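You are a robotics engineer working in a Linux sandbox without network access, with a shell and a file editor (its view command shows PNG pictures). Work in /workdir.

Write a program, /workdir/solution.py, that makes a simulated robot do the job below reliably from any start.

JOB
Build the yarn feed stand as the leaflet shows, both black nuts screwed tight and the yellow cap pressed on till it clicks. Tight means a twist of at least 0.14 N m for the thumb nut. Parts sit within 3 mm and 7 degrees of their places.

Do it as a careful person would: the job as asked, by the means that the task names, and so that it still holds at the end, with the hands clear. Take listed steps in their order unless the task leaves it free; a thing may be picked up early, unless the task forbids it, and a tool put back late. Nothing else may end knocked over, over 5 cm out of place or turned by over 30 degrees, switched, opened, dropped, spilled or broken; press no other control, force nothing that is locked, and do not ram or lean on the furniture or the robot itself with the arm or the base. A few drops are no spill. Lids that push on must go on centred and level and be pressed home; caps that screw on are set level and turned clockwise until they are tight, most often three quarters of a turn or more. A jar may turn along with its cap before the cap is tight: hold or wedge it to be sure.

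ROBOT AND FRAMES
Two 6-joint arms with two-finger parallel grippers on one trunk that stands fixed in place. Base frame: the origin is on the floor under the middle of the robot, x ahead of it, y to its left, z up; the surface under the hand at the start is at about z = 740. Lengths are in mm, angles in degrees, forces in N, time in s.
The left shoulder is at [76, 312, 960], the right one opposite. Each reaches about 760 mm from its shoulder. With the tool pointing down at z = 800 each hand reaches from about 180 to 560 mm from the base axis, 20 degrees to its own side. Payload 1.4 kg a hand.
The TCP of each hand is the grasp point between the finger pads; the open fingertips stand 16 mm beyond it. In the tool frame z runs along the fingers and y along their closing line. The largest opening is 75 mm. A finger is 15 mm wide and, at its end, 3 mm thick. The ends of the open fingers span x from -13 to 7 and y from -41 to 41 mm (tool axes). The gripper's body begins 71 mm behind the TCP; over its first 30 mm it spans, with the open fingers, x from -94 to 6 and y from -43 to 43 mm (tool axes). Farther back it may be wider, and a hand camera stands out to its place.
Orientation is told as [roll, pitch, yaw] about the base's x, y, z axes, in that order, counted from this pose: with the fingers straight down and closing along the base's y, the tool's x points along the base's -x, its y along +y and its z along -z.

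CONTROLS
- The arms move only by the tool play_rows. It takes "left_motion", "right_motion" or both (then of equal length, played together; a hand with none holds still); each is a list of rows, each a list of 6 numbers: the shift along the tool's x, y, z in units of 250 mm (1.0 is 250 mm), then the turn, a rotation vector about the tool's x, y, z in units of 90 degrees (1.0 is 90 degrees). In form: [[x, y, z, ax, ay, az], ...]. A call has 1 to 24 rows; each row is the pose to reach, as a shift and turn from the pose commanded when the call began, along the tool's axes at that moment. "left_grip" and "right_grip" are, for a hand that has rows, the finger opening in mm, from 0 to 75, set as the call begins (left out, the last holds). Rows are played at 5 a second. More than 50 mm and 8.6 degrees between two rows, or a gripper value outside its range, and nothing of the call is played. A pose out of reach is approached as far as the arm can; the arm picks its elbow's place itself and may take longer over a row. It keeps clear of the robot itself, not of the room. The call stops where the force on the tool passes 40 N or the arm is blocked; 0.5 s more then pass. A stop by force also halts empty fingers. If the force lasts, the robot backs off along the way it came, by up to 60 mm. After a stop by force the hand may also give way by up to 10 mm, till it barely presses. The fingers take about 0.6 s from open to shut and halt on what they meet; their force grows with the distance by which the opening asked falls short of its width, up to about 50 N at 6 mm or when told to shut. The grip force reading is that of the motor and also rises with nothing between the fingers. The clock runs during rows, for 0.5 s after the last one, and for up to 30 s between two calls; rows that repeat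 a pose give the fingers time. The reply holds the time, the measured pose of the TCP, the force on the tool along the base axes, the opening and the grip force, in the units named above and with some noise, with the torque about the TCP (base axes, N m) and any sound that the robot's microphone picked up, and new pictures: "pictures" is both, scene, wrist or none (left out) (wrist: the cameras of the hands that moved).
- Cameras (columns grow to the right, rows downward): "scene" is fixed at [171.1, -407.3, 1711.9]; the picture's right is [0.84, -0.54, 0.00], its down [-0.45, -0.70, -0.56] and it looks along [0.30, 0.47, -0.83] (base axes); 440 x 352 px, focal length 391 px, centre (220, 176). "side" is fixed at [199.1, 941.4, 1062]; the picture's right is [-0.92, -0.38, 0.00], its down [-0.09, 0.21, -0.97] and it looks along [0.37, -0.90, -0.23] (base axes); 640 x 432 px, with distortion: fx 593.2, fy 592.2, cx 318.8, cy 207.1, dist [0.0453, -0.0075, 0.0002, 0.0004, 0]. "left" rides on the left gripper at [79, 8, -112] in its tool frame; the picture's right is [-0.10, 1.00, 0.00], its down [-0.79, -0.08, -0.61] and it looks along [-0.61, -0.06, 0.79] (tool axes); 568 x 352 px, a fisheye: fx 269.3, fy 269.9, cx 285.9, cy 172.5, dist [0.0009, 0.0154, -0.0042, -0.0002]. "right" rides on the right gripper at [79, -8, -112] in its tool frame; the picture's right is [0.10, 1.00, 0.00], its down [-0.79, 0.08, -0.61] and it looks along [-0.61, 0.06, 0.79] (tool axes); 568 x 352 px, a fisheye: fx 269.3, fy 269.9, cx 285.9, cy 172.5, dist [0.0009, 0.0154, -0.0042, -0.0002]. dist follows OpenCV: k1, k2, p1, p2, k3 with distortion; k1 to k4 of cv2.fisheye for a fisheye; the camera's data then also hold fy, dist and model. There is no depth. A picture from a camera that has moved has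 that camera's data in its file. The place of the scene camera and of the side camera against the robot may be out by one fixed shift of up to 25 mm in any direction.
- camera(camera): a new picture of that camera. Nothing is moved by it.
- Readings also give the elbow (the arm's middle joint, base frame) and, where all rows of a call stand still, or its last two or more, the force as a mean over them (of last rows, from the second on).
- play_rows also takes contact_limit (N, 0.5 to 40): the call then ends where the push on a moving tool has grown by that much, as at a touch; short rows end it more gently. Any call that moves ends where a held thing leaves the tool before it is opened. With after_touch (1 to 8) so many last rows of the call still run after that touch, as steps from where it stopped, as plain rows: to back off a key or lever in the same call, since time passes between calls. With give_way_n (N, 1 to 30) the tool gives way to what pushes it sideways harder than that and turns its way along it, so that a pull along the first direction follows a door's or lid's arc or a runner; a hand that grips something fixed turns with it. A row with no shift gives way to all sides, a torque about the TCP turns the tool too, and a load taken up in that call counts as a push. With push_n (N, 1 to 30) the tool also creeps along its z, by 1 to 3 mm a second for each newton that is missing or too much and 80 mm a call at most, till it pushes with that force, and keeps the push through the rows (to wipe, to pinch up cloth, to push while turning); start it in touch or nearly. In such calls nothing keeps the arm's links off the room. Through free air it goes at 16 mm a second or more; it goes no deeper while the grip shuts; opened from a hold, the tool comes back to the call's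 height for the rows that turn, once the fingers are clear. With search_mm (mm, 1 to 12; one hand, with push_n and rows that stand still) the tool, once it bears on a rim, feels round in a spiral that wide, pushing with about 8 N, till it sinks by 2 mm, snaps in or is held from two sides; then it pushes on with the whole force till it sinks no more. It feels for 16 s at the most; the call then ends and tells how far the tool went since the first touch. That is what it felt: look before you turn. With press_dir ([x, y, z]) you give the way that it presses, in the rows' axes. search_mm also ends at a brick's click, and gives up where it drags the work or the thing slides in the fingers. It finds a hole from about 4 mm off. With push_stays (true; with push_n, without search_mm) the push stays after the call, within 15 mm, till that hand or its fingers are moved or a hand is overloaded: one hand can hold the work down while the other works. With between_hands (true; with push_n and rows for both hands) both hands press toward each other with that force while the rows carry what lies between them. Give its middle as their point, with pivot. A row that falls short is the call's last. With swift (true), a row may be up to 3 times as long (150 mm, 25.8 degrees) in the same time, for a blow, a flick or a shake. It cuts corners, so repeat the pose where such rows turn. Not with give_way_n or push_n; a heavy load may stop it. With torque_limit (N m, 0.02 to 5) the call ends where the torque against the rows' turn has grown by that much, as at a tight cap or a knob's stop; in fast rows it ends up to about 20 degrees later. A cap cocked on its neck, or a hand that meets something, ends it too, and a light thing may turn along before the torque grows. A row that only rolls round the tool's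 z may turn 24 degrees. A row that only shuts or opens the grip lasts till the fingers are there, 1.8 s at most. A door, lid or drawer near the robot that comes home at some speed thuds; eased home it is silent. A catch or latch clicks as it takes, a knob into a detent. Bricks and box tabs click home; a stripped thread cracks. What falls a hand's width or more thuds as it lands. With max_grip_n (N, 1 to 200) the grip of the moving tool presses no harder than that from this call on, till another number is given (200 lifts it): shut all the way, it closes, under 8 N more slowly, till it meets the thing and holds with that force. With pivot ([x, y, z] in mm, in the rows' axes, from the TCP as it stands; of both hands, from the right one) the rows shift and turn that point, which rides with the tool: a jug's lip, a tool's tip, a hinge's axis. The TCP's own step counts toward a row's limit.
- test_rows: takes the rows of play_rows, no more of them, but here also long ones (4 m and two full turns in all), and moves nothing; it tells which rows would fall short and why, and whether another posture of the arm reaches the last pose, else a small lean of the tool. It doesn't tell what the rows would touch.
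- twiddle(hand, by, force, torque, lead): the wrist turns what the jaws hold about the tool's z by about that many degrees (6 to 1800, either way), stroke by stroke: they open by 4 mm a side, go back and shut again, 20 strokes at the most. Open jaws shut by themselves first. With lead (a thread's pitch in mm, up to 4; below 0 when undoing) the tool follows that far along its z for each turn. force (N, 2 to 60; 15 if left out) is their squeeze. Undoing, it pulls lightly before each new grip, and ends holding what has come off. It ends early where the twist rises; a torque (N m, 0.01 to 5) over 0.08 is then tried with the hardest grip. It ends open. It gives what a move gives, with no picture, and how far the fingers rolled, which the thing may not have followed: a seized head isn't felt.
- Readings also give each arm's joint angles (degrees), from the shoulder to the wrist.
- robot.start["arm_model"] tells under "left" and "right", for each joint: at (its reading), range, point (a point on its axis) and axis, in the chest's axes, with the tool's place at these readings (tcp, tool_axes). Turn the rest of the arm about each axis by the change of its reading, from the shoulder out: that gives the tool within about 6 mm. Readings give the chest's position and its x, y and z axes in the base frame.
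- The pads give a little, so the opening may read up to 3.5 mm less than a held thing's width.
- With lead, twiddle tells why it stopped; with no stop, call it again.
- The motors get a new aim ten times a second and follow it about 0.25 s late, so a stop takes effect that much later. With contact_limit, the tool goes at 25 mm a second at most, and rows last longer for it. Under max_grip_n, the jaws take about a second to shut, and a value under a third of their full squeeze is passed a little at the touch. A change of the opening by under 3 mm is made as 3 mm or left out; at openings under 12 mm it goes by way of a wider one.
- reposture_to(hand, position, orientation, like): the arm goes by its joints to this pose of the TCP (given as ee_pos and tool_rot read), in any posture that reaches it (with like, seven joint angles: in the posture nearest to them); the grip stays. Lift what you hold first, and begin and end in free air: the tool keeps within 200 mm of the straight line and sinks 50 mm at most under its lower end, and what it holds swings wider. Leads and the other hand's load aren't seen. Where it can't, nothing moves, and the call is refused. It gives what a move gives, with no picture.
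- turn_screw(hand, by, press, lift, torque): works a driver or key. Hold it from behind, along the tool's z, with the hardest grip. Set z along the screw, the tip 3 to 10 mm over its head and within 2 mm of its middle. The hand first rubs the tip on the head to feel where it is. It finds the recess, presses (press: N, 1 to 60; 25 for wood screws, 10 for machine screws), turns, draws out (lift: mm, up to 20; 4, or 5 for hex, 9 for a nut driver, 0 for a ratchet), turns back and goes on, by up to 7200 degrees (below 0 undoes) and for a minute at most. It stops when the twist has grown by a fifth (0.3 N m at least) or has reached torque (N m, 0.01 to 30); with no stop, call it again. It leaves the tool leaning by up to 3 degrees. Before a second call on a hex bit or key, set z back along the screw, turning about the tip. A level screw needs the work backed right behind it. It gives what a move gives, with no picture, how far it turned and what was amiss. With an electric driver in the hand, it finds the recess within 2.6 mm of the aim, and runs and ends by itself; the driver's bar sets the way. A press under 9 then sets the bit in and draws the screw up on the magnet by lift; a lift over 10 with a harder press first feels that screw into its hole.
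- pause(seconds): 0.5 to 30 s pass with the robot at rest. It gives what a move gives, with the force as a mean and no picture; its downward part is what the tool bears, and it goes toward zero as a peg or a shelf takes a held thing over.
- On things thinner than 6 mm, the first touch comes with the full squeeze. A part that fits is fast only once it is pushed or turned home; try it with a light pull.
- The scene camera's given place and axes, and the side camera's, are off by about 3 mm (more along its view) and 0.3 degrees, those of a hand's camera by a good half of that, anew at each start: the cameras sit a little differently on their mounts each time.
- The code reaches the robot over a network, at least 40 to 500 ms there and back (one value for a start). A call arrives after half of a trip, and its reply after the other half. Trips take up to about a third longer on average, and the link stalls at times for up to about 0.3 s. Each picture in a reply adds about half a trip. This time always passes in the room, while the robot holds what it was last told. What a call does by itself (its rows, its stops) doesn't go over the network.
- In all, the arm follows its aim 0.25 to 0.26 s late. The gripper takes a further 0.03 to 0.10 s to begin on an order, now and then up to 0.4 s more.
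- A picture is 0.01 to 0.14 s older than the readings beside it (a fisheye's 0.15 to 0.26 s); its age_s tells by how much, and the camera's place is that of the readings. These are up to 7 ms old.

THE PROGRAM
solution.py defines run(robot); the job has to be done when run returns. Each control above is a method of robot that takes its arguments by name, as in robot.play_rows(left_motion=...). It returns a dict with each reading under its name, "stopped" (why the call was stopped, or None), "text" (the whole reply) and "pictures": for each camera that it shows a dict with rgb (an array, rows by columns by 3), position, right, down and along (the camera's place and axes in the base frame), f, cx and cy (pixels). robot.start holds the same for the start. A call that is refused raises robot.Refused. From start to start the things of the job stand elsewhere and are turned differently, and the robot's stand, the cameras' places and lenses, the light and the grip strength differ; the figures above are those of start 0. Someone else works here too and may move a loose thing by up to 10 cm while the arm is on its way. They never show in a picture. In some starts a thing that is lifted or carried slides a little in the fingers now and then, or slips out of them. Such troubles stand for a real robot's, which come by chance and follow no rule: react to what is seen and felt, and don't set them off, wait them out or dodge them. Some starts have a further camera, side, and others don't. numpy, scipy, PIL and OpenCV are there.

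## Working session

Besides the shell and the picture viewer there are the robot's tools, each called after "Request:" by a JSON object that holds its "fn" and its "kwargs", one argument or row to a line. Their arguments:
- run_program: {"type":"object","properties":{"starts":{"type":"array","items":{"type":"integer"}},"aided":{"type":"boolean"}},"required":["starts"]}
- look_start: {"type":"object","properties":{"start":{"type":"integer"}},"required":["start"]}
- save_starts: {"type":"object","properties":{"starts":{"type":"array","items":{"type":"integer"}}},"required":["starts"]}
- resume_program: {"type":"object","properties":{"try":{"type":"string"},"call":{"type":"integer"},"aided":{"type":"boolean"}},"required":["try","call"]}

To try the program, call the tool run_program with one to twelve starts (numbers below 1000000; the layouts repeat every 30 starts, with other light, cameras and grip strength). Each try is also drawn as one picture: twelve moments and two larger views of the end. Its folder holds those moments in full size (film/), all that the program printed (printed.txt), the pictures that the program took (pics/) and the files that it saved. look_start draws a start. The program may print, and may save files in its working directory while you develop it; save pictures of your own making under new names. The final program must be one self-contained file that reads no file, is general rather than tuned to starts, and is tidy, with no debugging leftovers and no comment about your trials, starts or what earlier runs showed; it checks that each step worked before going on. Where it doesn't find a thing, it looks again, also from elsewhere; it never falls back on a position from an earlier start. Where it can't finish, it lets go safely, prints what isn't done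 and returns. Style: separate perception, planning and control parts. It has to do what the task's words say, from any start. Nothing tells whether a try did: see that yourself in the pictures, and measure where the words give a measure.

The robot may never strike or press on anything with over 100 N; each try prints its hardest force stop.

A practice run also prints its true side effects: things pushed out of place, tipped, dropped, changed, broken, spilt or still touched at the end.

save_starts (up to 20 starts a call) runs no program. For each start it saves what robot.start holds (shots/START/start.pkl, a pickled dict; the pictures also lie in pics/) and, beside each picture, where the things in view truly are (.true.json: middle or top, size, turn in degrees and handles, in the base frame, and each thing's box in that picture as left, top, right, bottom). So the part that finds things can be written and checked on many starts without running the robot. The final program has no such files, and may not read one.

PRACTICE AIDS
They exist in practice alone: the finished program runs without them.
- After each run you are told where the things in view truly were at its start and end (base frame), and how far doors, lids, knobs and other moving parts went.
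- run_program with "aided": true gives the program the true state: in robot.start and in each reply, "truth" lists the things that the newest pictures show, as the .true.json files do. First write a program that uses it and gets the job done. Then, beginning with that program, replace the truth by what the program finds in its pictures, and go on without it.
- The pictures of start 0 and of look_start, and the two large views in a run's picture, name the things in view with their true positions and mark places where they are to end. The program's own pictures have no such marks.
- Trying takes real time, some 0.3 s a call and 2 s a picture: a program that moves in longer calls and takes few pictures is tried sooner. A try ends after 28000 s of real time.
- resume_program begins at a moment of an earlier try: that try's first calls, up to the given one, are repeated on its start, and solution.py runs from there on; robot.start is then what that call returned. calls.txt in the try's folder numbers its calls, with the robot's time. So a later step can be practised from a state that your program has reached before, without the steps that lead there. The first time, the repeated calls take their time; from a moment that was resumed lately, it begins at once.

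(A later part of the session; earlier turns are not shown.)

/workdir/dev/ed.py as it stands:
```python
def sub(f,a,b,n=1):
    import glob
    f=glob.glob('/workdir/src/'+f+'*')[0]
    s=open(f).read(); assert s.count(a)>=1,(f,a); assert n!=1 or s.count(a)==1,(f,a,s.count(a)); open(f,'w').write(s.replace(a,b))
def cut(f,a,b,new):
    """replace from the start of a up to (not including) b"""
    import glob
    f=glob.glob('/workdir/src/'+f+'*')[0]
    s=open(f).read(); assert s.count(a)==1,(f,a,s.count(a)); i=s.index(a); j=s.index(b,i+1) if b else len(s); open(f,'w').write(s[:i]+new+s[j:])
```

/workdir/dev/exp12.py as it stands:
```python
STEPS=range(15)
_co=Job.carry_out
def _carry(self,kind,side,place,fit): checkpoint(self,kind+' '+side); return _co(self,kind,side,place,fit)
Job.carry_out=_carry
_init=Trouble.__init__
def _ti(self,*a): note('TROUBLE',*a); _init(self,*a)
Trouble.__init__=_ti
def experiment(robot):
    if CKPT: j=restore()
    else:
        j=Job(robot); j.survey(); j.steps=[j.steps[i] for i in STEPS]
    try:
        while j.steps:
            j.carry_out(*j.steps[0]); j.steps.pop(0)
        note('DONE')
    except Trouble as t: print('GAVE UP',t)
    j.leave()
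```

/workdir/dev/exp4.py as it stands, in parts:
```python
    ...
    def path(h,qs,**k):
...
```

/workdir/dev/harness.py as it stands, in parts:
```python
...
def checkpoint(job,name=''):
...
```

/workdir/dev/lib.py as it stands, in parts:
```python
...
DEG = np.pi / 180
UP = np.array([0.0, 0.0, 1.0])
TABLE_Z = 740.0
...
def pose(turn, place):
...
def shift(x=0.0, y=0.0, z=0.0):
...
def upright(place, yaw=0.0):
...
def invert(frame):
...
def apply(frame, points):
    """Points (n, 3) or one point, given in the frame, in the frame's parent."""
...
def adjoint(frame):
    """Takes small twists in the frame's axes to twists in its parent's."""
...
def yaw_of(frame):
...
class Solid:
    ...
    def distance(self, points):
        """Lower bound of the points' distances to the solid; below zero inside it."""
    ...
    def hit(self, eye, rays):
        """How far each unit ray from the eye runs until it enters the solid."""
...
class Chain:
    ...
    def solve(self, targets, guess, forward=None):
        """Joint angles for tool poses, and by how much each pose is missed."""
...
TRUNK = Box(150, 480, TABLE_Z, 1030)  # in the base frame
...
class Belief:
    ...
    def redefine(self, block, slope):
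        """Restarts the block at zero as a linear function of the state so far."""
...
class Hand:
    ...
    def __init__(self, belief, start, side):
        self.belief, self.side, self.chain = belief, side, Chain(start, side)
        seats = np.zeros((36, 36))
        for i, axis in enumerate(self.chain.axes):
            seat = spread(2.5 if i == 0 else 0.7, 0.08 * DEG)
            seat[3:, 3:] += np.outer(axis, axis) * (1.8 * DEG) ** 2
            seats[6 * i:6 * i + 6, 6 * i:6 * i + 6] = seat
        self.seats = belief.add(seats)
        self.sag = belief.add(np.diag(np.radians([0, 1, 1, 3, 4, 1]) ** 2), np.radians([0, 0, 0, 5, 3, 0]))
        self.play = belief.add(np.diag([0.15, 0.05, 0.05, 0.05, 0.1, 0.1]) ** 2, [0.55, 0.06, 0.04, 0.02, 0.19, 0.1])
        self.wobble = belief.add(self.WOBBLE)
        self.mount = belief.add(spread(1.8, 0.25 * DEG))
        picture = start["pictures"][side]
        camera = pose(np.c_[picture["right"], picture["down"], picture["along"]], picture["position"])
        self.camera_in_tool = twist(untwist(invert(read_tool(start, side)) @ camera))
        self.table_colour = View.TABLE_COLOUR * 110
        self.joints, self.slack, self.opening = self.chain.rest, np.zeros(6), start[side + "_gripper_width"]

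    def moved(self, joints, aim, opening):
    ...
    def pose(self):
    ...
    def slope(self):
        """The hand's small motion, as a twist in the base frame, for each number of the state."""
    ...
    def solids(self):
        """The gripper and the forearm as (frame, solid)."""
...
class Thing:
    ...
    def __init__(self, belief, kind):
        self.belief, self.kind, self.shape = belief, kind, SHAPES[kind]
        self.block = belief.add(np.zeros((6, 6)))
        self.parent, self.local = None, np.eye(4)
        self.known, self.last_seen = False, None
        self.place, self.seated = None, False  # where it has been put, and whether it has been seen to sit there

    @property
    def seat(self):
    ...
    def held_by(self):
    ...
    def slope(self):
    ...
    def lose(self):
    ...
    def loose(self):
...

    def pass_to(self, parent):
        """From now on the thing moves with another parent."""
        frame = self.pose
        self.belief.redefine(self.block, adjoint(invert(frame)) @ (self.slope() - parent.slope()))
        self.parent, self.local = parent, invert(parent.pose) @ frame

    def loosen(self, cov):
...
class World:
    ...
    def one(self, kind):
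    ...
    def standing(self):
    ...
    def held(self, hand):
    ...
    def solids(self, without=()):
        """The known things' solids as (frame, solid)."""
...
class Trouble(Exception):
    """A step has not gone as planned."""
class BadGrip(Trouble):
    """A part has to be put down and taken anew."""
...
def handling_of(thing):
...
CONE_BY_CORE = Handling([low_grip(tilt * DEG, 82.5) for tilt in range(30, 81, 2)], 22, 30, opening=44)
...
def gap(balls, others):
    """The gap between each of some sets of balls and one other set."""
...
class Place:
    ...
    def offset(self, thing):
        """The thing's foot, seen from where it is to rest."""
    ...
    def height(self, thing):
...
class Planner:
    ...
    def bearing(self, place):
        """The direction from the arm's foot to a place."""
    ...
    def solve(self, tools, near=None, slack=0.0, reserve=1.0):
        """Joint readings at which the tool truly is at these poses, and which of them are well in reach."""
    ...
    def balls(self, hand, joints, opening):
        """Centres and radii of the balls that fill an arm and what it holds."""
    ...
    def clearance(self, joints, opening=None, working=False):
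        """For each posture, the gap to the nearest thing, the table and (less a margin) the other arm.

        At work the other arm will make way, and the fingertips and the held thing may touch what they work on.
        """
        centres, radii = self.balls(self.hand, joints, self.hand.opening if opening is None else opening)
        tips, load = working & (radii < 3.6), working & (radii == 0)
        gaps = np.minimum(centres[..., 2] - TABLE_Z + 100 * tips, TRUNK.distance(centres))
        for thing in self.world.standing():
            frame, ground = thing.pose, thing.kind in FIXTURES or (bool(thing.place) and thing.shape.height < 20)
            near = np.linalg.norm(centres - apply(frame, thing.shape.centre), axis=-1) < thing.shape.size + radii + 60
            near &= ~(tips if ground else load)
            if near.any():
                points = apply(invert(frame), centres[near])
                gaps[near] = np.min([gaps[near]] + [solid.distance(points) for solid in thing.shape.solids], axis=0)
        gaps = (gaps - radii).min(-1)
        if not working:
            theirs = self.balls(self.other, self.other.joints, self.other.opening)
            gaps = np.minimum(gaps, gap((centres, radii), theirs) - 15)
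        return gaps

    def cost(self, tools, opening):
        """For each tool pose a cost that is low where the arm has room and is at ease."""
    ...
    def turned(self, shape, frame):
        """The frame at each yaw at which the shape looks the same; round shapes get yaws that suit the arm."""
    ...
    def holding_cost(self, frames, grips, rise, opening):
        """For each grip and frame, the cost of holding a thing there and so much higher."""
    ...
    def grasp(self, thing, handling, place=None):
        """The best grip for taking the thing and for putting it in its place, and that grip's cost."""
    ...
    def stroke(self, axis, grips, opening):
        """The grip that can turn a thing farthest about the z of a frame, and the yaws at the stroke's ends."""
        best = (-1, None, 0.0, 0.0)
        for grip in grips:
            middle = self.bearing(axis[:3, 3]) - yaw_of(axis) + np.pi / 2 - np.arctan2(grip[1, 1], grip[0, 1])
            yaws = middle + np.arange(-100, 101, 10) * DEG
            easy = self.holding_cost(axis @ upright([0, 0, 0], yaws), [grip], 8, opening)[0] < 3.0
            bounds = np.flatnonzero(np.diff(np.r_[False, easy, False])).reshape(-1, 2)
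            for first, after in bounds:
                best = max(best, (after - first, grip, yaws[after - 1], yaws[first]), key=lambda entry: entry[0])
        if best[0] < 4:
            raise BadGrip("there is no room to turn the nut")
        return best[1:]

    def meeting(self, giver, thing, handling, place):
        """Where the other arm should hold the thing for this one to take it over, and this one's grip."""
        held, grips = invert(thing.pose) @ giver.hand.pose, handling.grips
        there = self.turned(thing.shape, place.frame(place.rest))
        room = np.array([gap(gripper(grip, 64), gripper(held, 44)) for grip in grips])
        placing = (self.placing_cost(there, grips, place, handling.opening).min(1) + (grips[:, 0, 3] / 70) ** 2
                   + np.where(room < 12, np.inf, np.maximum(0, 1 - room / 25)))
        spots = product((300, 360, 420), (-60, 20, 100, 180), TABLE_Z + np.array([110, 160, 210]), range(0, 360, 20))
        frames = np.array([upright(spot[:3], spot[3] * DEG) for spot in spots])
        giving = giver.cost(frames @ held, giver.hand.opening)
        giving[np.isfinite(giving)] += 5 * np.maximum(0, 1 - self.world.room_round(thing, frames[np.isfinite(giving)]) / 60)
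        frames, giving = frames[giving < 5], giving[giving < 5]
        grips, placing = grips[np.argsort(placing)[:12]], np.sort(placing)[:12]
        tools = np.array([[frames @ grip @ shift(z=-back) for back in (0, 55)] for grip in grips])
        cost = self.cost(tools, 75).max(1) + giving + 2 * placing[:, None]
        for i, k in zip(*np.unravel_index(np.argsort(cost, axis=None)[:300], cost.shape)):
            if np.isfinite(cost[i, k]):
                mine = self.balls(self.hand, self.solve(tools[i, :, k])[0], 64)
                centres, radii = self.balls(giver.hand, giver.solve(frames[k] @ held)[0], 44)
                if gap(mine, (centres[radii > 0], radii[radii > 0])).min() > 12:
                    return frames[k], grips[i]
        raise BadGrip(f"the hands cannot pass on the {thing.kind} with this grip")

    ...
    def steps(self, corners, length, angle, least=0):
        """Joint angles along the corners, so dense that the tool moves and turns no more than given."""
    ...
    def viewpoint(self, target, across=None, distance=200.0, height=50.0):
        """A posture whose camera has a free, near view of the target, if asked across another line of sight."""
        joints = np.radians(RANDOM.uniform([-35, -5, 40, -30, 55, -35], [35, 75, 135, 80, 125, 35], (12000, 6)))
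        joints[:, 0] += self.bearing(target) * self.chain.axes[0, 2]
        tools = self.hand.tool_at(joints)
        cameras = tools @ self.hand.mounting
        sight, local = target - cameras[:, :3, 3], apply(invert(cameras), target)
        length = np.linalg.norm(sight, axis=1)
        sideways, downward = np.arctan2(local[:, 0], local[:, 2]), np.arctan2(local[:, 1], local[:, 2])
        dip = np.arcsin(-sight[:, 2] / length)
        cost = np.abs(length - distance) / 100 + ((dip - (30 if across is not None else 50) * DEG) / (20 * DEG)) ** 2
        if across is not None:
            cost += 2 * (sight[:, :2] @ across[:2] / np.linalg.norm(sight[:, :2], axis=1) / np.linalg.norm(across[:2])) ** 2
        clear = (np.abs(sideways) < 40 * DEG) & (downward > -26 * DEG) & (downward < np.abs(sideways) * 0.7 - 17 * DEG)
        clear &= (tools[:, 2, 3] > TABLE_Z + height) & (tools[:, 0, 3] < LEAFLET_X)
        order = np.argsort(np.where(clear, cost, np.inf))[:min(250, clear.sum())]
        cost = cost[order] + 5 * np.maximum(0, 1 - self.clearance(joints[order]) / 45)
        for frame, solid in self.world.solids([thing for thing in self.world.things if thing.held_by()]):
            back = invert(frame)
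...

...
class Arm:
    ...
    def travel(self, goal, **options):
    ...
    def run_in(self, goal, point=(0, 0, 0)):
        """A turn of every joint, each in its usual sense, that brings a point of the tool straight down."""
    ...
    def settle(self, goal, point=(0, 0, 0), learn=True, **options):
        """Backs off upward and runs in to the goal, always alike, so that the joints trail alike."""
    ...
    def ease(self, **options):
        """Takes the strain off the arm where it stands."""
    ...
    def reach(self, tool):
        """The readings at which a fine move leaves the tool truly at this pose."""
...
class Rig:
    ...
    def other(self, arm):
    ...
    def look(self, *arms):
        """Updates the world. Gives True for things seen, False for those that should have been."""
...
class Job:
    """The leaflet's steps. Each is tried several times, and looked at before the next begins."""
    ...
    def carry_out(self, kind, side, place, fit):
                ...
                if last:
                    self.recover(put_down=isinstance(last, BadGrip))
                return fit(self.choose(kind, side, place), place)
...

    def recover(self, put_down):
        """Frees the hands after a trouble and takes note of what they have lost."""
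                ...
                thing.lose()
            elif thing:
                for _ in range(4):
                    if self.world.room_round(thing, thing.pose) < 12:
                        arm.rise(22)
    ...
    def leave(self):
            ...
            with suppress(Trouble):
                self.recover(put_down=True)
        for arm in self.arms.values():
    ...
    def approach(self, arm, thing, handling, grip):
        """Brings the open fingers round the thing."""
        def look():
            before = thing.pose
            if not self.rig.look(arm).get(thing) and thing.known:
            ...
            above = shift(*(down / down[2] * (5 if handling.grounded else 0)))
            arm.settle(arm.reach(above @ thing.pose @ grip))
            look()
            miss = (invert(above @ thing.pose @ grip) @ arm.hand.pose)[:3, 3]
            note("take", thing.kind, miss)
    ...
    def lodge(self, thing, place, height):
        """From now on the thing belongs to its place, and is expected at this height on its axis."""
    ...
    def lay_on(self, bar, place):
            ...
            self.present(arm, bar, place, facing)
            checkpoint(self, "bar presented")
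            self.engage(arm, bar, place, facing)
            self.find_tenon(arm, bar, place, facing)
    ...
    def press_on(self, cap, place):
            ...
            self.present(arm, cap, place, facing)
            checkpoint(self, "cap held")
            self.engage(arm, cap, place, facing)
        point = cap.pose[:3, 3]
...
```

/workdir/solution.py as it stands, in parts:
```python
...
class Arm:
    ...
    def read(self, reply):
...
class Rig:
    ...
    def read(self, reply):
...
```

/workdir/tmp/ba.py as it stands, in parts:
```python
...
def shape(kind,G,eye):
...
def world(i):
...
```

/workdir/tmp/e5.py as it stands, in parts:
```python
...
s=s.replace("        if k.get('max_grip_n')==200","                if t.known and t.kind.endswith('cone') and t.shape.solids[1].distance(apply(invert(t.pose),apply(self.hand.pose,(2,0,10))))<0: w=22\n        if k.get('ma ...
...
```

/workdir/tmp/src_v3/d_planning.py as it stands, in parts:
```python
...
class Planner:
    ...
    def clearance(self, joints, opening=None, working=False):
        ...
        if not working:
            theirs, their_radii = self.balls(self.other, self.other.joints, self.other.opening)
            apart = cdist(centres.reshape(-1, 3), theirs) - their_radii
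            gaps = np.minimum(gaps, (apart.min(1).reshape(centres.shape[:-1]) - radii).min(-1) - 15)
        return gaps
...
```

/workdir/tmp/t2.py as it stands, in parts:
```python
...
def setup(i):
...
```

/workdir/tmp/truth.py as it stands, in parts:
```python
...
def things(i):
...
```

```bash
cd /workdir && cat > tmp/e1.py <<'E'
import sys; sys.path.insert(0,'dev')
from ed import *
# strokes keep away from the stretched arm
cut('d','        best = (-1, None, 0.0, 0.0)\n','    def meeting(','''        strokes = []
        for grip in grips:
            middle = self.bearing(axis[:3, 3]) - yaw_of(axis) + np.pi / 2 - np.arctan2(grip[1, 1], grip[0, 1])
            yaws = middle + np.arange(-100, 101, 10) * DEG
            frames = axis @ upright([0, 0, 0], yaws)
            clear = self.holding_cost(frames, [grip], 8, opening)[0] < 3.0
            for reserve, worth in ((2.0, 1.0), (1.0, 0.3)):
                easy = clear & self.solve(frames @ grip, reserve=reserve)[1]
                strokes += [(worth * (after - first), grip, yaws[after - 1], yaws[first])
                            for first, after in np.flatnonzero(np.diff(np.r_[False, easy, False])).reshape(-1, 2)
                            if after - first > 3]
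        if not strokes:
            raise BadGrip("there is no room to turn the nut")
        return max(strokes, key=lambda stroke: stroke[0])[1:]

''')
# margins
cut('d','        """For each posture, the gap to the nearest thing, the table','        for thing in self.world.standing():','''        """For each posture, the gap to the nearest thing, the table and (less a margin) the other arm.

        At work the other arm will make way, and the fingertips and the held thing may touch what they work on.
        A stretched arm follows its aim badly, so the gripper's body then counts as larger.
        """
        centres, radii = self.balls(self.hand, joints, self.hand.opening if opening is None else opening)
        tips, load = working & (radii < 3.6), working & (radii == 0)
        radii = radii + (radii > 15) * np.interp(joints[:, 2:3], [30 * DEG, 48 * DEG], [20, 0])
        gaps = np.minimum(centres[..., 2] - TABLE_Z + 100 * tips, TRUNK.distance(centres))
''')
sub('d','''            theirs = self.balls(self.other, self.other.joints, self.other.opening)
            gaps = np.minimum(gaps, gap((centres, radii), theirs) - 15)
''','''            theirs, their_radii = self.balls(self.other, self.other.joints, self.other.opening)
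            gaps = np.minimum(gaps, gap((centres, 1.5 * radii), (theirs, 1.5 * their_radii)) - 8)
''')
# viewpoints: the other hand hides things too
cut('d','        order = np.argsort(np.where(clear, cost, np.inf))',None,'''        joints, eyes, cost = joints[clear], cameras[clear, :3, 3], cost[clear]
        screens = self.world.solids([thing for thing in self.world.things if thing.held_by()]) + self.other.solids()
        for point in (target, target - 20 * UP):
            rays = (eyes - point) / np.linalg.norm(eyes - point, axis=1, keepdims=True)
            depths = np.array([solid.hit(apply(invert(frame), point), rays @ frame[:3, :3]) for frame, solid in screens])
            cost += 1.5 * (np.abs(depths - 130) < 105).any(0)
        best = np.argsort(cost)[:250]
        return joints[best[np.argmin(cost[best] + 5 * np.maximum(0, 1 - self.clearance(joints[best]) / 45))]]
''')
# slip-outs
sub('c','''        self.joints, self.slack, self.opening = self.chain.rest, np.zeros(6), start[side + "_gripper_width"]
''','''        self.joints, self.slack, self.opening = self.chain.rest, np.zeros(6), start[side + "_gripper_width"]
''')
sub('c','''        self.place, self.seated = None, False  # where it has been put, and whether it has been seen to sit there
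''','''        self.place, self.seated = None, False  # where it has been put, and whether it has been seen to sit there
        self.span = 0.0  # the fingers' opening when they took it
''')
sub('c','''    def pass_to(self, parent):
        """From now on the thing moves with another parent."""
        frame = self.pose
        self.belief.redefine(self.block, adjoint(invert(frame)) @ (self.slope() - parent.slope()))
        self.parent, self.local = parent, invert(parent.pose) @ frame
''','''    def pass_to(self, hand):
        """From now on the thing moves with this hand."""
        frame = self.pose
        self.belief.redefine(self.block, adjoint(invert(frame)) @ (self.slope() - hand.slope()))
        self.parent, self.local, self.span = hand, invert(hand.pose) @ frame, hand.opening

    def slipped_out(self):
        return abs(self.parent.opening - self.span) > 4
''')
cut('f','    def recover(self, put_down):','            elif thing:','''    def recover(self, place, put_down):
        """Frees the hands after a trouble and takes note of what they have lost."""
        for arm in self.arms.values():
            arm.ease()
            thing = self.world.held(arm.hand)
            if thing and thing.slipped_out():
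                arm.grip(handling_of(thing).opening)
                if np.linalg.norm(place.offset(thing)[:2]) < 8 and place.height(thing) < place.tip + 10:
                    self.lodge(thing, place, place.rest)
                else:
                    thing.lose()
''')
sub('f','self.recover(put_down=isinstance(last, BadGrip))','self.recover(place, put_down=isinstance(last, BadGrip))')
sub('f','self.recover(put_down=True)','self.recover(self.steps[0][2], put_down=True)')
sub('f','            checkpoint(self, "bar presented")\n','')
sub('f','            checkpoint(self, "cap held")\n','')
cut('f','        def look():\n            before = thing.pose','        for _ in range(4):\n            down','''        def look(needed):
            before, seen = thing.pose, self.rig.look(arm).get(thing)
            if thing.known and (seen is False or needed and not seen):
                thing.lose()
            if not thing.known or np.linalg.norm((thing.pose - before)[:3, 3]) > 25:
                raise Trouble(f"the {thing.kind} is not where it was")

        goal = arm.reach(thing.pose @ grip)
        above = np.interp(-(thing.pose @ grip)[2, 2], [0.25, 0.65], [1.3, 2.5])
        arm.travel(goal - above * arm.run_in(goal), opening=handling.opening)
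        look(needed=True)
''')
sub('f','''            arm.settle(arm.reach(above @ thing.pose @ grip))
            look()
''','''            arm.settle(arm.reach(above @ thing.pose @ grip))
            look(needed=False)
''')
sub('f','''        above = np.interp(-(thing.pose @ grip)[2, 2], [0.25, 0.65], [1.3, 2.5])
        arm.travel(goal - above * arm.run_in(goal), opening=handling.opening)
''','''        run_ins = np.interp(-(thing.pose @ grip)[2, 2], [0.25, 0.65], [1.3, 2.5])  # a level camera has to be low
        arm.travel(goal - run_ins * arm.run_in(goal), opening=handling.opening)
''')
E
python3 tmp/e1.py && cat >> dev/harness.py <<'E'
if 'Job' in globals():
    _eng=Job.engage
    def _en(self,arm,thing,*a,**k):
        if thing.kind in('guide bar','cap'): checkpoint(self,thing.kind+' held')
        return _eng(self,arm,thing,*a,**k)
    Job.engage=_en
E
python3 dev/build.py lib && (python3 tmp/t_stroke.py 2 6 9 15 23 25 26 29 & python3 dev/mock.py -v -s 10,11,12,13,14 17 | grep -v "lower\|land\|take\|held\|shut\|press\|confirm"; wait)
```

```text
2 left [465.3  75. ] tilt 0 len 200 j3 44.0 j4 72.0 j5 90.0 90.0 j6 94.0
2 right [465.3 -15. ] tilt 10 len 200 j3 52.0 j4 70.0 j5 80.0 100.0 j6 99.0
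6 left [482.8  80.6] tilt 5 len 200 j3 50.0 j4 64.0 j5 85.0 95.0 j6 96.0
6 right [485.9  -9.4] tilt 25 len 160 j3 45.0 j4 69.0 j5 65.0 115.0 j6 83.0
9 left [449.  126.9] tilt 0 len 200 j3 67.0 j4 61.0 j5 90.0 90.0 j6 94.0
9 right [453.7  37. ] tilt 35 len 160 j3 45.0 j4 69.0 j5 55.0 125.0 j6 86.0
15 left [507.9  73.4] tilt 10 len 200 j3 48.0 j4 72.0 j5 80.0 100.0 j6 99.0
15 right [504.8 -16.6] tilt 25 len 140 j3 45.0 j4 65.0 j5 66.0 114.0 j6 72.0
23 left [502.5  75.3] tilt 10 len 200 j3 52.0 j4 70.0 j5 80.0 100.0 j6 99.0
23 right [504.1 -14.7] tilt 25 len 140 j3 44.0 j4 65.0 j5 66.0 114.0 j6 72.0
25 left [457.5  80.3] tilt 0 len 200 j3 51.0 j4 69.0 j5 90.0 90.0 j6 94.0
25 right [459.1  -9.7] tilt 10 len 200 j3 54.0 j4 69.0 j5 80.0 100.0 j6 99.0
26 left [501.5  75.7] tilt 10 len 200 j3 52.0 j4 70.0 j5 80.0 100.0 j6 99.0
26 right [495.3 -14.1] tilt 20 len 140 j3 44.0 j4 66.0 j5 71.0 109.0 j6 71.0
29 left [470.5  70.3] tilt 5 len 200 j3 54.0 j4 62.0 j5 85.0 95.0 j6 96.0
29 right [472.1 -19.7] tilt 10 len 200 j3 50.0 j4 71.0 j5 80.0 100.0 j6 99.0Traceback (most recent call last):
  File "/workdir/dev/mock.py", line 78, in <module>
    for i in map(int,a) if a else range(30): dry(i,steps,None if seed is None else seed+i)
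                                             ~~~^^^^^^^^^^^^^^^^^^^^^^^^^^^^^^^^^^^^^^^^^^
  File "/workdir/dev/mock.py", line 65, in dry
    try: fit(th,place)
         ~~~^^^^^^^^^^
  File "/workdir/dev/lib.py", line 1950, in drop_on
    arm = self.fetch(thing, place)
  File "/workdir/dev/lib.py", line 1749, in fetch
    self.move_aside(self.obstacle(thing), lambda: self.taker(thing))
                    ~~~~~~~~~~~~~^^^^^^^
  File "/workdir/dev/lib.py", line 1759, in obstacle
    raise Trouble(f"the {wanted.kind} is out of reach")
lib.Trouble: the red cone is out of reach
```

```bash
cd /workdir && cat > tmp/t_far.py <<'E'
import os,sys
os.environ['OMP_NUM_THREADS']=os.environ['OPENBLAS_NUM_THREADS']='1'
sys.path.insert(0,'/workdir/dev'); sys.path.insert(0,'/workdir/tmp')
from lib import *
from t2 import setup
np.set_printoptions(precision=1,suppress=True,linewidth=220)
for i in map(int,sys.argv[1:]):
    j=setup(i); w=j.world; c=w.one('red cone'); P=j.arms['right'].plan
    print(i,'cone',c.pose[:2,3],'block',w.one('block').pose[:2,3],yaw_of(w.one('block').pose)/DEG,'cap',w.one('cap').pose[:2,3], 'dist',np.linalg.norm(c.pose[:2,3]-[60,-300]))
    if len(sys.argv)>3: 
        g,cost=P.grasp(c,handling_of(c),j.steps[10][2]); print('   cost',cost, np.arccos(-g[2,2])/DEG, P.solve(c.pose@g)[0]/DEG); continue
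    for name,h in (('body',handling_of(c)),('core',CONE_BY_CORE)):
        for g in h.grips:
            fr=P.turned(c.shape,c.pose)@g
            q,ok=P.solve(fr); q2,ok2=P.solve(shift(z=30)@fr)
            for k in np.flatnonzero(ok&ok2):
                cen,rad=P.balls(P.hand,q[k],h.opening)
                gaps={t.kind:(min(s.distance(apply(invert(t.pose),cen)).__sub__(rad).min() for s in t.shape.solids)).round() for t in w.standing() if t.kind in('block','mast','cap','red cone')}
                print(name,round(np.arccos(-g[2,2])/DEG),k*10-50,q[k]/DEG,gaps.values(),'table',(cen[:,2]-rad).min().round()-740)
E
python3 tmp/t_far.py 17 | sed 's/np.float64//g; s/dict_values//'; python3 tmp/t_far.py $(seq 0 29) | paste - - | cut -c1-230
```

```text
17 cone [ 779. -136.] block [ 660. -163.] -115.99999999999528 cap [ 484. -239.] dist 737.466609413606
body 70 -10 [ 15.3  84.8  31.9  -6.9 101.6   4.3] ([(-28.0), (15.0), (146.0), (-26.0)]) table 2.0
body 70 0 [12.9 83.1 35.5 -9.3 90.  -0. ] ([(-28.0), (15.0), (142.0), (-38.0)]) table 2.0
body 70 10 [10.5 84.8 31.9 -6.9 78.4 -4.3] ([(-28.0), (14.0), (140.0), (-26.0)]) table 2.0
body 75 -20 [ 17.8  87.2  31.  -12.4 114.    6.9] ([(-25.0), (15.0), (138.0), (-12.0)]) table -9.0
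body 75 -10 [ 15.4  82.6  40.9 -18.8 102.1   3.3] ([(-38.0), (15.0), (132.0), (-30.0)]) table -9.0
body 75 0 [ 12.9  81.5  43.6 -20.6  90.   -0. ] ([(-39.0), (15.0), (127.0), (-44.0)]) table -9.0
body 75 10 [ 10.4  82.6  40.9 -18.9  77.9  -3.3] ([(-35.0), (14.0), (126.0), (-30.0)]) table -9.0
body 75 20 [  8.   87.2  31.  -12.4  66.   -6.9] ([(-22.0), (15.0), (124.0), (-15.0)]) table -9.0
body 80 -20 [ 18.1  86.4  37.5 -23.5 114.8   4.7] ([(-24.0), (15.0), (123.0), (-14.0)]) table -21.0
body 80 -10 [ 15.6  82.7  45.7 -28.8 102.5   2.2] ([(-27.0), (15.0), (116.0), (-32.0)]) table -21.0
body 80 0 [ 12.9  81.7  48.  -30.3  90.   -0. ] ([(-27.0), (15.0), (107.0), (-48.0)]) table -21.0
body 80 10 [ 10.2  82.7  45.7 -28.8  77.5  -2.2] ([(-27.0), (14.0), (105.0), (-34.0)]) table -21.0
body 80 20 [  7.7  86.4  37.5 -23.5  65.2  -4.7] ([(-26.0), (15.0), (108.0), (-18.0)]) table -21.0
core 66 -10 [ 15.2  80.7  29.6   3.6 101.3   5.1] ([(13.0), (4.0), (150.0), (-22.0)]) table 44.0
core 66 0 [12.9 78.7 33.8  0.9 90.   0. ] ([(13.0), (4.0), (142.0), (-30.0)]) table 44.0
core 66 10 [10.5 80.7 29.6  3.6 78.7 -5.1] ([(13.0), (4.0), (140.0), (-22.0)]) table 44.0
core 68 -10 [ 15.3  78.3  36.2  -2.6 101.5   4.7] ([(8.0), (4.0), (150.0), (-24.0)]) table 39.0
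core 68 0 [12.9 76.8 39.4 -4.8 90.   0. ] ([(8.0), (4.0), (141.0), (-35.0)]) table 39.0
core 68 10 [10.4 78.3 36.2 -2.6 78.5 -4.7] ([(8.0), (4.0), (140.0), (-24.0)]) table 39.0
core 70 -20 [ 17.8  81.9  30.4  -0.9 113.3   9. ] ([(3.0), (4.0), (164.0), (-12.0)]) table 34.0
core 70 -10 [ 15.4  76.9  40.9  -8.  101.8   4.3] ([(3.0), (4.0), (149.0), (-28.0)]) table 34.0
core 70 0 [12.9 75.6 43.7 -9.9 90.  -0. ] ([(3.0), (4.0), (141.0), (-39.0)]) table 34.0
core 70 10 [10.4 76.9 40.9 -8.  78.2 -4.3] ([(3.0), (4.0), (139.0), (-28.0)]) table 34.0
core 70 20 [ 8.  81.8 30.4 -0.9 66.7 -9. ] ([(3.0), (4.0), (146.0), (-15.0)]) table 34.0
core 72 -20 [ 17.9  80.1  35.8  -6.7 113.8   8.2] ([(-2.0), (4.0), (164.0), (-13.0)]) table 29.0
core 72 -10 [ 15.5  76.   44.6 -12.8 102.    3.9] ([(-2.0), (4.0), (149.0), (-31.0)]) table 29.0
core 72 0 [ 12.9  74.9  47.1 -14.6  90.   -0. ] ([(-2.0), (4.0), (141.0), (-42.0)]) table 29.0
core 72 10 [ 10.3  76.   44.6 -12.8  78.   -3.9] ([(-2.0), (4.0), (139.0), (-32.0)]) table 29.0
core 72 20 [ 7.9 80.1 35.8 -6.7 66.3 -8.2] ([(-2.0), (4.0), (146.0), (-17.0)]) table 29.0
core 74 -20 [ 18.   79.1  39.7 -11.8 114.2   7.4] ([(-7.0), (4.0), (164.0), (-14.0)]) table 23.0
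core 74 -10 [ 15.5  75.5  47.6 -17.3 102.2   3.5] ([(-7.0), (4.0), (149.0), (-33.0)]) table 23.0
core 74 0 [ 12.9  74.4  49.9 -19.   90.   -0. ] ([(-7.0), (4.0), (141.0), (-44.0)]) table 23.0
core 74 10 [ 10.2  75.5  47.6 -17.3  77.8  -3.5] ([(-7.0), (4.0), (140.0), (-34.0)]) table 23.0
core 74 20 [  7.7  79.1  39.7 -11.9  65.9  -7.4] ([(-7.0), (4.0), (146.0), (-18.0)]) table 23.0
core 76 -20 [ 18.2  78.6  42.8 -16.5 114.5   6.5] ([(-12.0), (4.0), (163.0), (-15.0)]) table 18.0
core 76 -10 [ 15.6  75.2  50.1 -21.6 102.4   3.1] ([(-12.0), (3.0), (150.0), (-34.0)]) table 18.0
core 76 0 [ 12.9  74.2  52.3 -23.2  90.   -0. ] ([(-12.0), (4.0), (141.0), (-46.0)]) table 18.0
core 76 10 [ 10.2  75.2  50.1 -21.6  77.7  -3.1] ([(-12.0), (4.0), (140.0), (-36.0)]) table 18.0
core 76 20 [  7.6  78.6  42.8 -16.6  65.5  -6.5] ([(-12.0), (4.0), (147.0), (-19.0)]) table 18.0
core 76 30 [  5.3  88.4  22.   -3.5  53.7 -10.5] ([(-1.0), (4.0), (146.0), (-1.0)]) table 18.0
core 78 -30 [ 20.6  86.4  28.1 -10.  126.8   9.1] ([(-4.0), (4.0), (162.0), (2.0)]) table 13.0
core 78 -20 [ 18.3  78.4  45.2 -21.  114.8   5.6] ([(-17.0), (4.0), (156.0), (-16.0)]) table 13.0
core 78 -10 [ 15.7  75.3  52.1 -25.7 102.5   2.7] ([(-17.0), (3.0), (145.0), (-35.0)]) table 13.0
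core 78 0 [ 12.9  74.3  54.3 -27.2  90.   -0. ] ([(-17.0), (4.0), (137.0), (-47.0)]) table 13.0
core 78 10 [ 10.1  75.3  52.2 -25.7  77.5  -2.7] ([(-17.0), (4.0), (136.0), (-38.0)]) table 13.0
core 78 20 [  7.5  78.4  45.2 -21.   65.2  -5.6] ([(-17.0), (4.0), (141.0), (-21.0)]) table 13.0
core 78 30 [  5.2  86.4  28.1 -10.1  53.2  -9.1] ([(-3.0), (4.0), (140.0), (-2.0)]) table 13.0
core 80 -30 [ 20.8  85.7  31.7 -15.4 127.2   7.7] ([(-4.0), (4.0), (157.0), (2.0)]) table 8.0
core 80 -20 [ 18.4  78.5  47.1 -25.2 115.1   4.7] ([(-22.0), (4.0), (149.0), (-17.0)]) table 8.0
core 80 -10 [ 15.7  75.5  53.8 -29.6 102.7   2.3] ([(-22.0), (3.0), (136.0), (-36.0)]) table 8.0
core 80 0 [ 12.9  74.6  55.8 -31.   90.   -0. ] ([(-22.0), (4.0), (129.0), (-51.0)]) table 8.0
core 80 10 [ 10.   75.5  53.8 -29.6  77.4  -2.3] ([(-22.0), (3.0), (127.0), (-36.0)]) table 8.0
core 80 20 [  7.4  78.5  47.1 -25.2  64.9  -4.7] ([(-19.0), (4.0), (131.0), (-22.0)]) table 8.0
core 80 30 [  5.   85.7  31.7 -15.4  52.8  -7.7] ([(-5.0), (4.0), (134.0), (-3.0)]) table 8.0
0 cone [ 734. -234.] block [735. -97.] -105.99999999998953 cap [ 431. -228.] dist 677.2237444153889	   cost 0.6397967120415291 54.99999999999516 [ 5.6 68.2 54.2  2.1 90.  -0. ]
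1 cone [ 620. -274.] block [ 712. -121.] -113.999999999994 cap [ 530. -228.] dist 560.6032465121835	   cost 0.4169388682411863 44.99999999999686 [ 2.7 45.9 91.4 -2.7 90.  -0. ]
2 cone [ 746. -201.] block [ 643. -187.] -100.99999999998738 cap [ 596. -298.] dist 693.1067738811964	   cost 3.5648987760186888 69.99999999999163 [  1.1  74.7  51.9 -12.6  55.4 -14.5]
3 cone [ 556. -343.] block [ 694. -180.] -103.99999999998863 cap [ 573. -274.] dist 497.86042220686716	   cost 0.5230494184804849 49.999999999996064 [ -4.9  34.5 116.7 -21.7  90.    0. ]
4 cone [ 669. -241.] block [ 688. -140.] -60.999999999985974 cap [ 474. -297.] dist 611.851289121793	   cost 0.4192417334227593 44.99999999999686 [ 5.6 56.5 70.9  7.2 90.  -0. ]
5 cone [ 661. -297.] block [ 689. -181.] -69.99999999998423 cap [ 550. -266.] dist 601.0074874741579	   cost 0.5171378370752797 49.999999999996064 [ 0.3 51.9 83.1 -5.5 90.  -0. ]
6 cone [ 757. -216.] block [711. -98.] -87.99999999998403 cap [ 517. -286.] dist 702.0434459490381	   cost 0.883789867305574 64.99999999999295 [  6.9  71.3  55.9 -12.7  90.   -0. ]
7 cone [ 638. -323.] block [ 675. -147.] -68.99999999998437 cap [ 532. -261.] dist 578.4574314502321	   cost 0.4268083124743665 44.99999999999686 [-2.2 49.2 84.9  0.4 90.  -0. ]
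8 cone [ 702. -240.] block [ 734. -106.] -125.00000000000195 cap [ 491. -297.] dist 644.7976426755916	   cost 0.5097770865157674 44.99999999999686 [ 5.4 65.5 53.  16.  90.   0. ]
9 cone [ 700. -220.] block [713. -52.] -58.999999999986485 cap [ 546. -261.] dist 644.9806198638839	   cost 0.6284340339491689 54.99999999999516 [ 7.1 59.7 71.5 -6.7 90.  -0. ]
10 cone [ 627. -288.] block [751. -63.] -70.9999999999841 cap [ 546. -235.] dist 567.1269699106189	   cost 0.536883608306376 49.999999999996064 [  1.2  45.6  95.4 -11.5  90.   -0. ]
11 cone [ 696. -178.] block [707. -50.] -101.99999999998779 cap [ 442. -191.] dist 647.5955527951069	   cost 0.517137911198921 49.999999999996064 [10.9 62.5 62.1  4.9 90.  -0. ]
12 cone [ 696. -218.] block [ 719. -100.] -107.99999999999054 cap [ 571. -277.] dist 641.2643760571766	   cost 0.5171378217463526 49.999999999996064 [ 7.4 60.8 65.5  3.2 90.   0. ]
13 cone [ 706. -261.] block [ 677. -131.] -74.99999999998369 cap [ 505. -285.] dist 647.1761738506757	   cost 0.5171378298628804 49.999999999996064 [ 3.5 62.4 62.3  4.8 90.  -0. ]
14 cone [ 644. -245.] block [ 685. -140.] -94.99999999998545 cap [ 601. -177.] dist 586.584179807127	   cost 0.5171378587115634 49.999999999996064 [ 5.4 49.2 88.6 -8.2 90.  -0. ]
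15 cone [ 684. -214.] block [ 712. -112.] -86.9999999999839 cap [ 449. -176.] dist 629.8984045066316	   cost 0.6408803561670962 54.99999999999516 [  7.9  56.4  78.1 -10.   90.    0. ]
16 cone [ 626. -297.] block [ 674. -140.] -114.99999999999463 cap [ 555. -280.] dist 566.007950474196	   cost 0.5217355870407338 49.999999999996064 [  0.3  45.5  95.7 -11.7  90.    0. ]
17 cone [ 779. -136.] block [ 660. -163.] -115.99999999999528 cap [ 484. -239.] dist 737.466609413606	   cost inf 19.999999999999417 [ 14.2  86.1   4.8  68.9 104.   38.4]
18 cone [ 633. -251.] block [676. -99.] -125.00000000000195 cap [ 529. -264.] dist 575.0912970998605	   cost 0.4369025150977029 44.99999999999686 [ 4.9 48.5 86.2 -0.2 90.  -0. ]
19 cone [ 683. -240.] block [ 701. -129.] -120.9999999999988 cap [ 547. -276.] dist 625.8825768464881	   cost 0.5171378667280353 49.999999999996064 [ 5.5 57.2 72.8 -0.5 90.   0. ]
20 cone [ 697. -225.] block [ 747. -110.] -106.99999999999002 cap [ 583. -264.] dist 641.4000311817891	   cost 0.5171378309218381 49.999999999996064 [ 6.7 60.9 65.4  3.2 90.   0. ]
21 cone [ 638. -304.] block [739. -73.] -106.99999999999002 cap [ 527. -300.] dist 578.013840664737	   cost 0.4413281850413154 44.99999999999686 [-0.4 49.1 85.   0.4 90.  -0. ]
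22 cone [ 635. -297.] block [ 716. -176.] -98.99999999998668 cap [ 564. -247.] dist 575.0078260336984	   cost 0.5171378228515033 49.999999999996064 [  0.3  47.   92.7 -10.2  90.   -0. ]
23 cone [ 649. -313.] block [ 752. -120.] -80.9999999999835 cap [ 680. -235.] dist 589.1434460299122	   cost 0.6301303969579847 54.99999999999516 [ -1.2  48.7  93.5 -17.7  90.    0. ]
24 cone [ 618. -234.] block [672. -88.] -89.99999999998434 cap [ 523. -289.] dist 561.8896688852715	   cost 0.5171378212364347 49.999999999996064 [  6.7  44.7  97.2 -12.4  90.    0. ]
25 cone [ 621. -240.] block [711. -98.] -85.99999999998381 cap [ 663. -167.] dist 564.1994328249542	   cost 0.507428964004058 44.99999999999686 [ 6.1 46.5 90.2 -2.1 90.  -0. ]
26 cone [ 618. -285.] block [ 690. -152.] -89.99999999998434 cap [ 552. -310.] dist 558.2015764936534	   cost 0.6284340337434736 54.99999999999516 [  1.6  43.6 103.7 -22.8  90.    0. ]
27 cone [ 683. -293.] block [ 676. -137.] -110.99999999999218 cap [ 516. -289.] dist 623.0393246015857	   cost 0.517137825434255 49.999999999996064 [ 0.7 56.5 74.  -1.1 90.   0. ]
28 cone [ 636. -228.] block [ 727. -170.] -91.99999999998472 cap [ 611. -153.] dist 580.4825578774955	   cost 0.5171378328255704 49.999999999996064 [ 7.1 48.  90.7 -9.2 90.   0. ]
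29 cone [ 571. -339.] block [691. -90.] -58.999999999986485 cap [ 517. -244.] dist 512.4860973724068	   cost 0.5171378495929934 49.999999999996064 [ -4.3  36.7 112.5 -19.7  90.    0. ]
```

```bash
cd /workdir && cat > tmp/e2.py <<'E'
import sys; sys.path.insert(0,'dev')
from ed import *
sub('d',"so the gripper's body then counts as larger.","so its gripper's body keeps farther from loose things.")
sub('d','''        radii = radii + (radii > 15) * np.interp(joints[:, 2:3], [30 * DEG, 48 * DEG], [20, 0])
''','''        berth = (radii > 15) * np.interp(joints[:, 2:3], [35 * DEG, 55 * DEG], [22, 0])
''')
sub('d','''                gaps[near] = np.min([gaps[near]] + [solid.distance(points) for solid in thing.shape.solids], axis=0)
''','''                distances = np.min([solid.distance(points) for solid in thing.shape.solids], axis=0)
                gaps[near] = np.minimum(gaps[near], distances - thing.loose() * berth[near])
''')
E
python3 tmp/e2.py; python3 dev/build.py lib && (python3 dev/mock.py -v -s 10,11,12,13,14 17 | grep -v "lower\|land\|take\|held\|shut\|press\|confirm"); (timeout 550 python3 dev/mock.py -s 10,12,13,14 $(seq 0 14) & timeout 550 python3 dev/mock.py -s 10,12,13,14 $(seq 15 29); wait)
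```

```text
aside mast [ 600. -300.  740.]
plan right mast 50
set down [ 0.77  0.58 -2.98] 0.1
aside red cone [ 500. -400.  740.]
plan right red cone 68
set down [ 0.75  0.26 -2.95] 0.0
plan right red cone 50
plan left blue cone 40
plan right mast 45
plan left guide bar 44
meeting [420. 180. 950.] 120 [-37.81   3.71   6.45   1.5    0.55   0.55]
  reach [ -0.     0.06 -25.  ] [-0.   -0.    0.08]
  reach [-0.    0.07 -0.  ] [-0.   -0.    0.08]
   tenon [2.65 0.81] 5.3 [0. 0. 0.]
check on [-0.4  -0.4  -2.55]
plan right cap 40
17 sim 288 cpu 14 [] []
2 sim 215 cpu 16 [] ['pass_on 9(67,15)']
3 sim 185 cpu 11 [] ['pass_on 3(67,10)']
```

```bash
cd /workdir && python3 dev/build.py harness.py exp12.py && python3 -c "
import ast;ast.parse(open('solution.py').read())"
```

```text
(no output)
```

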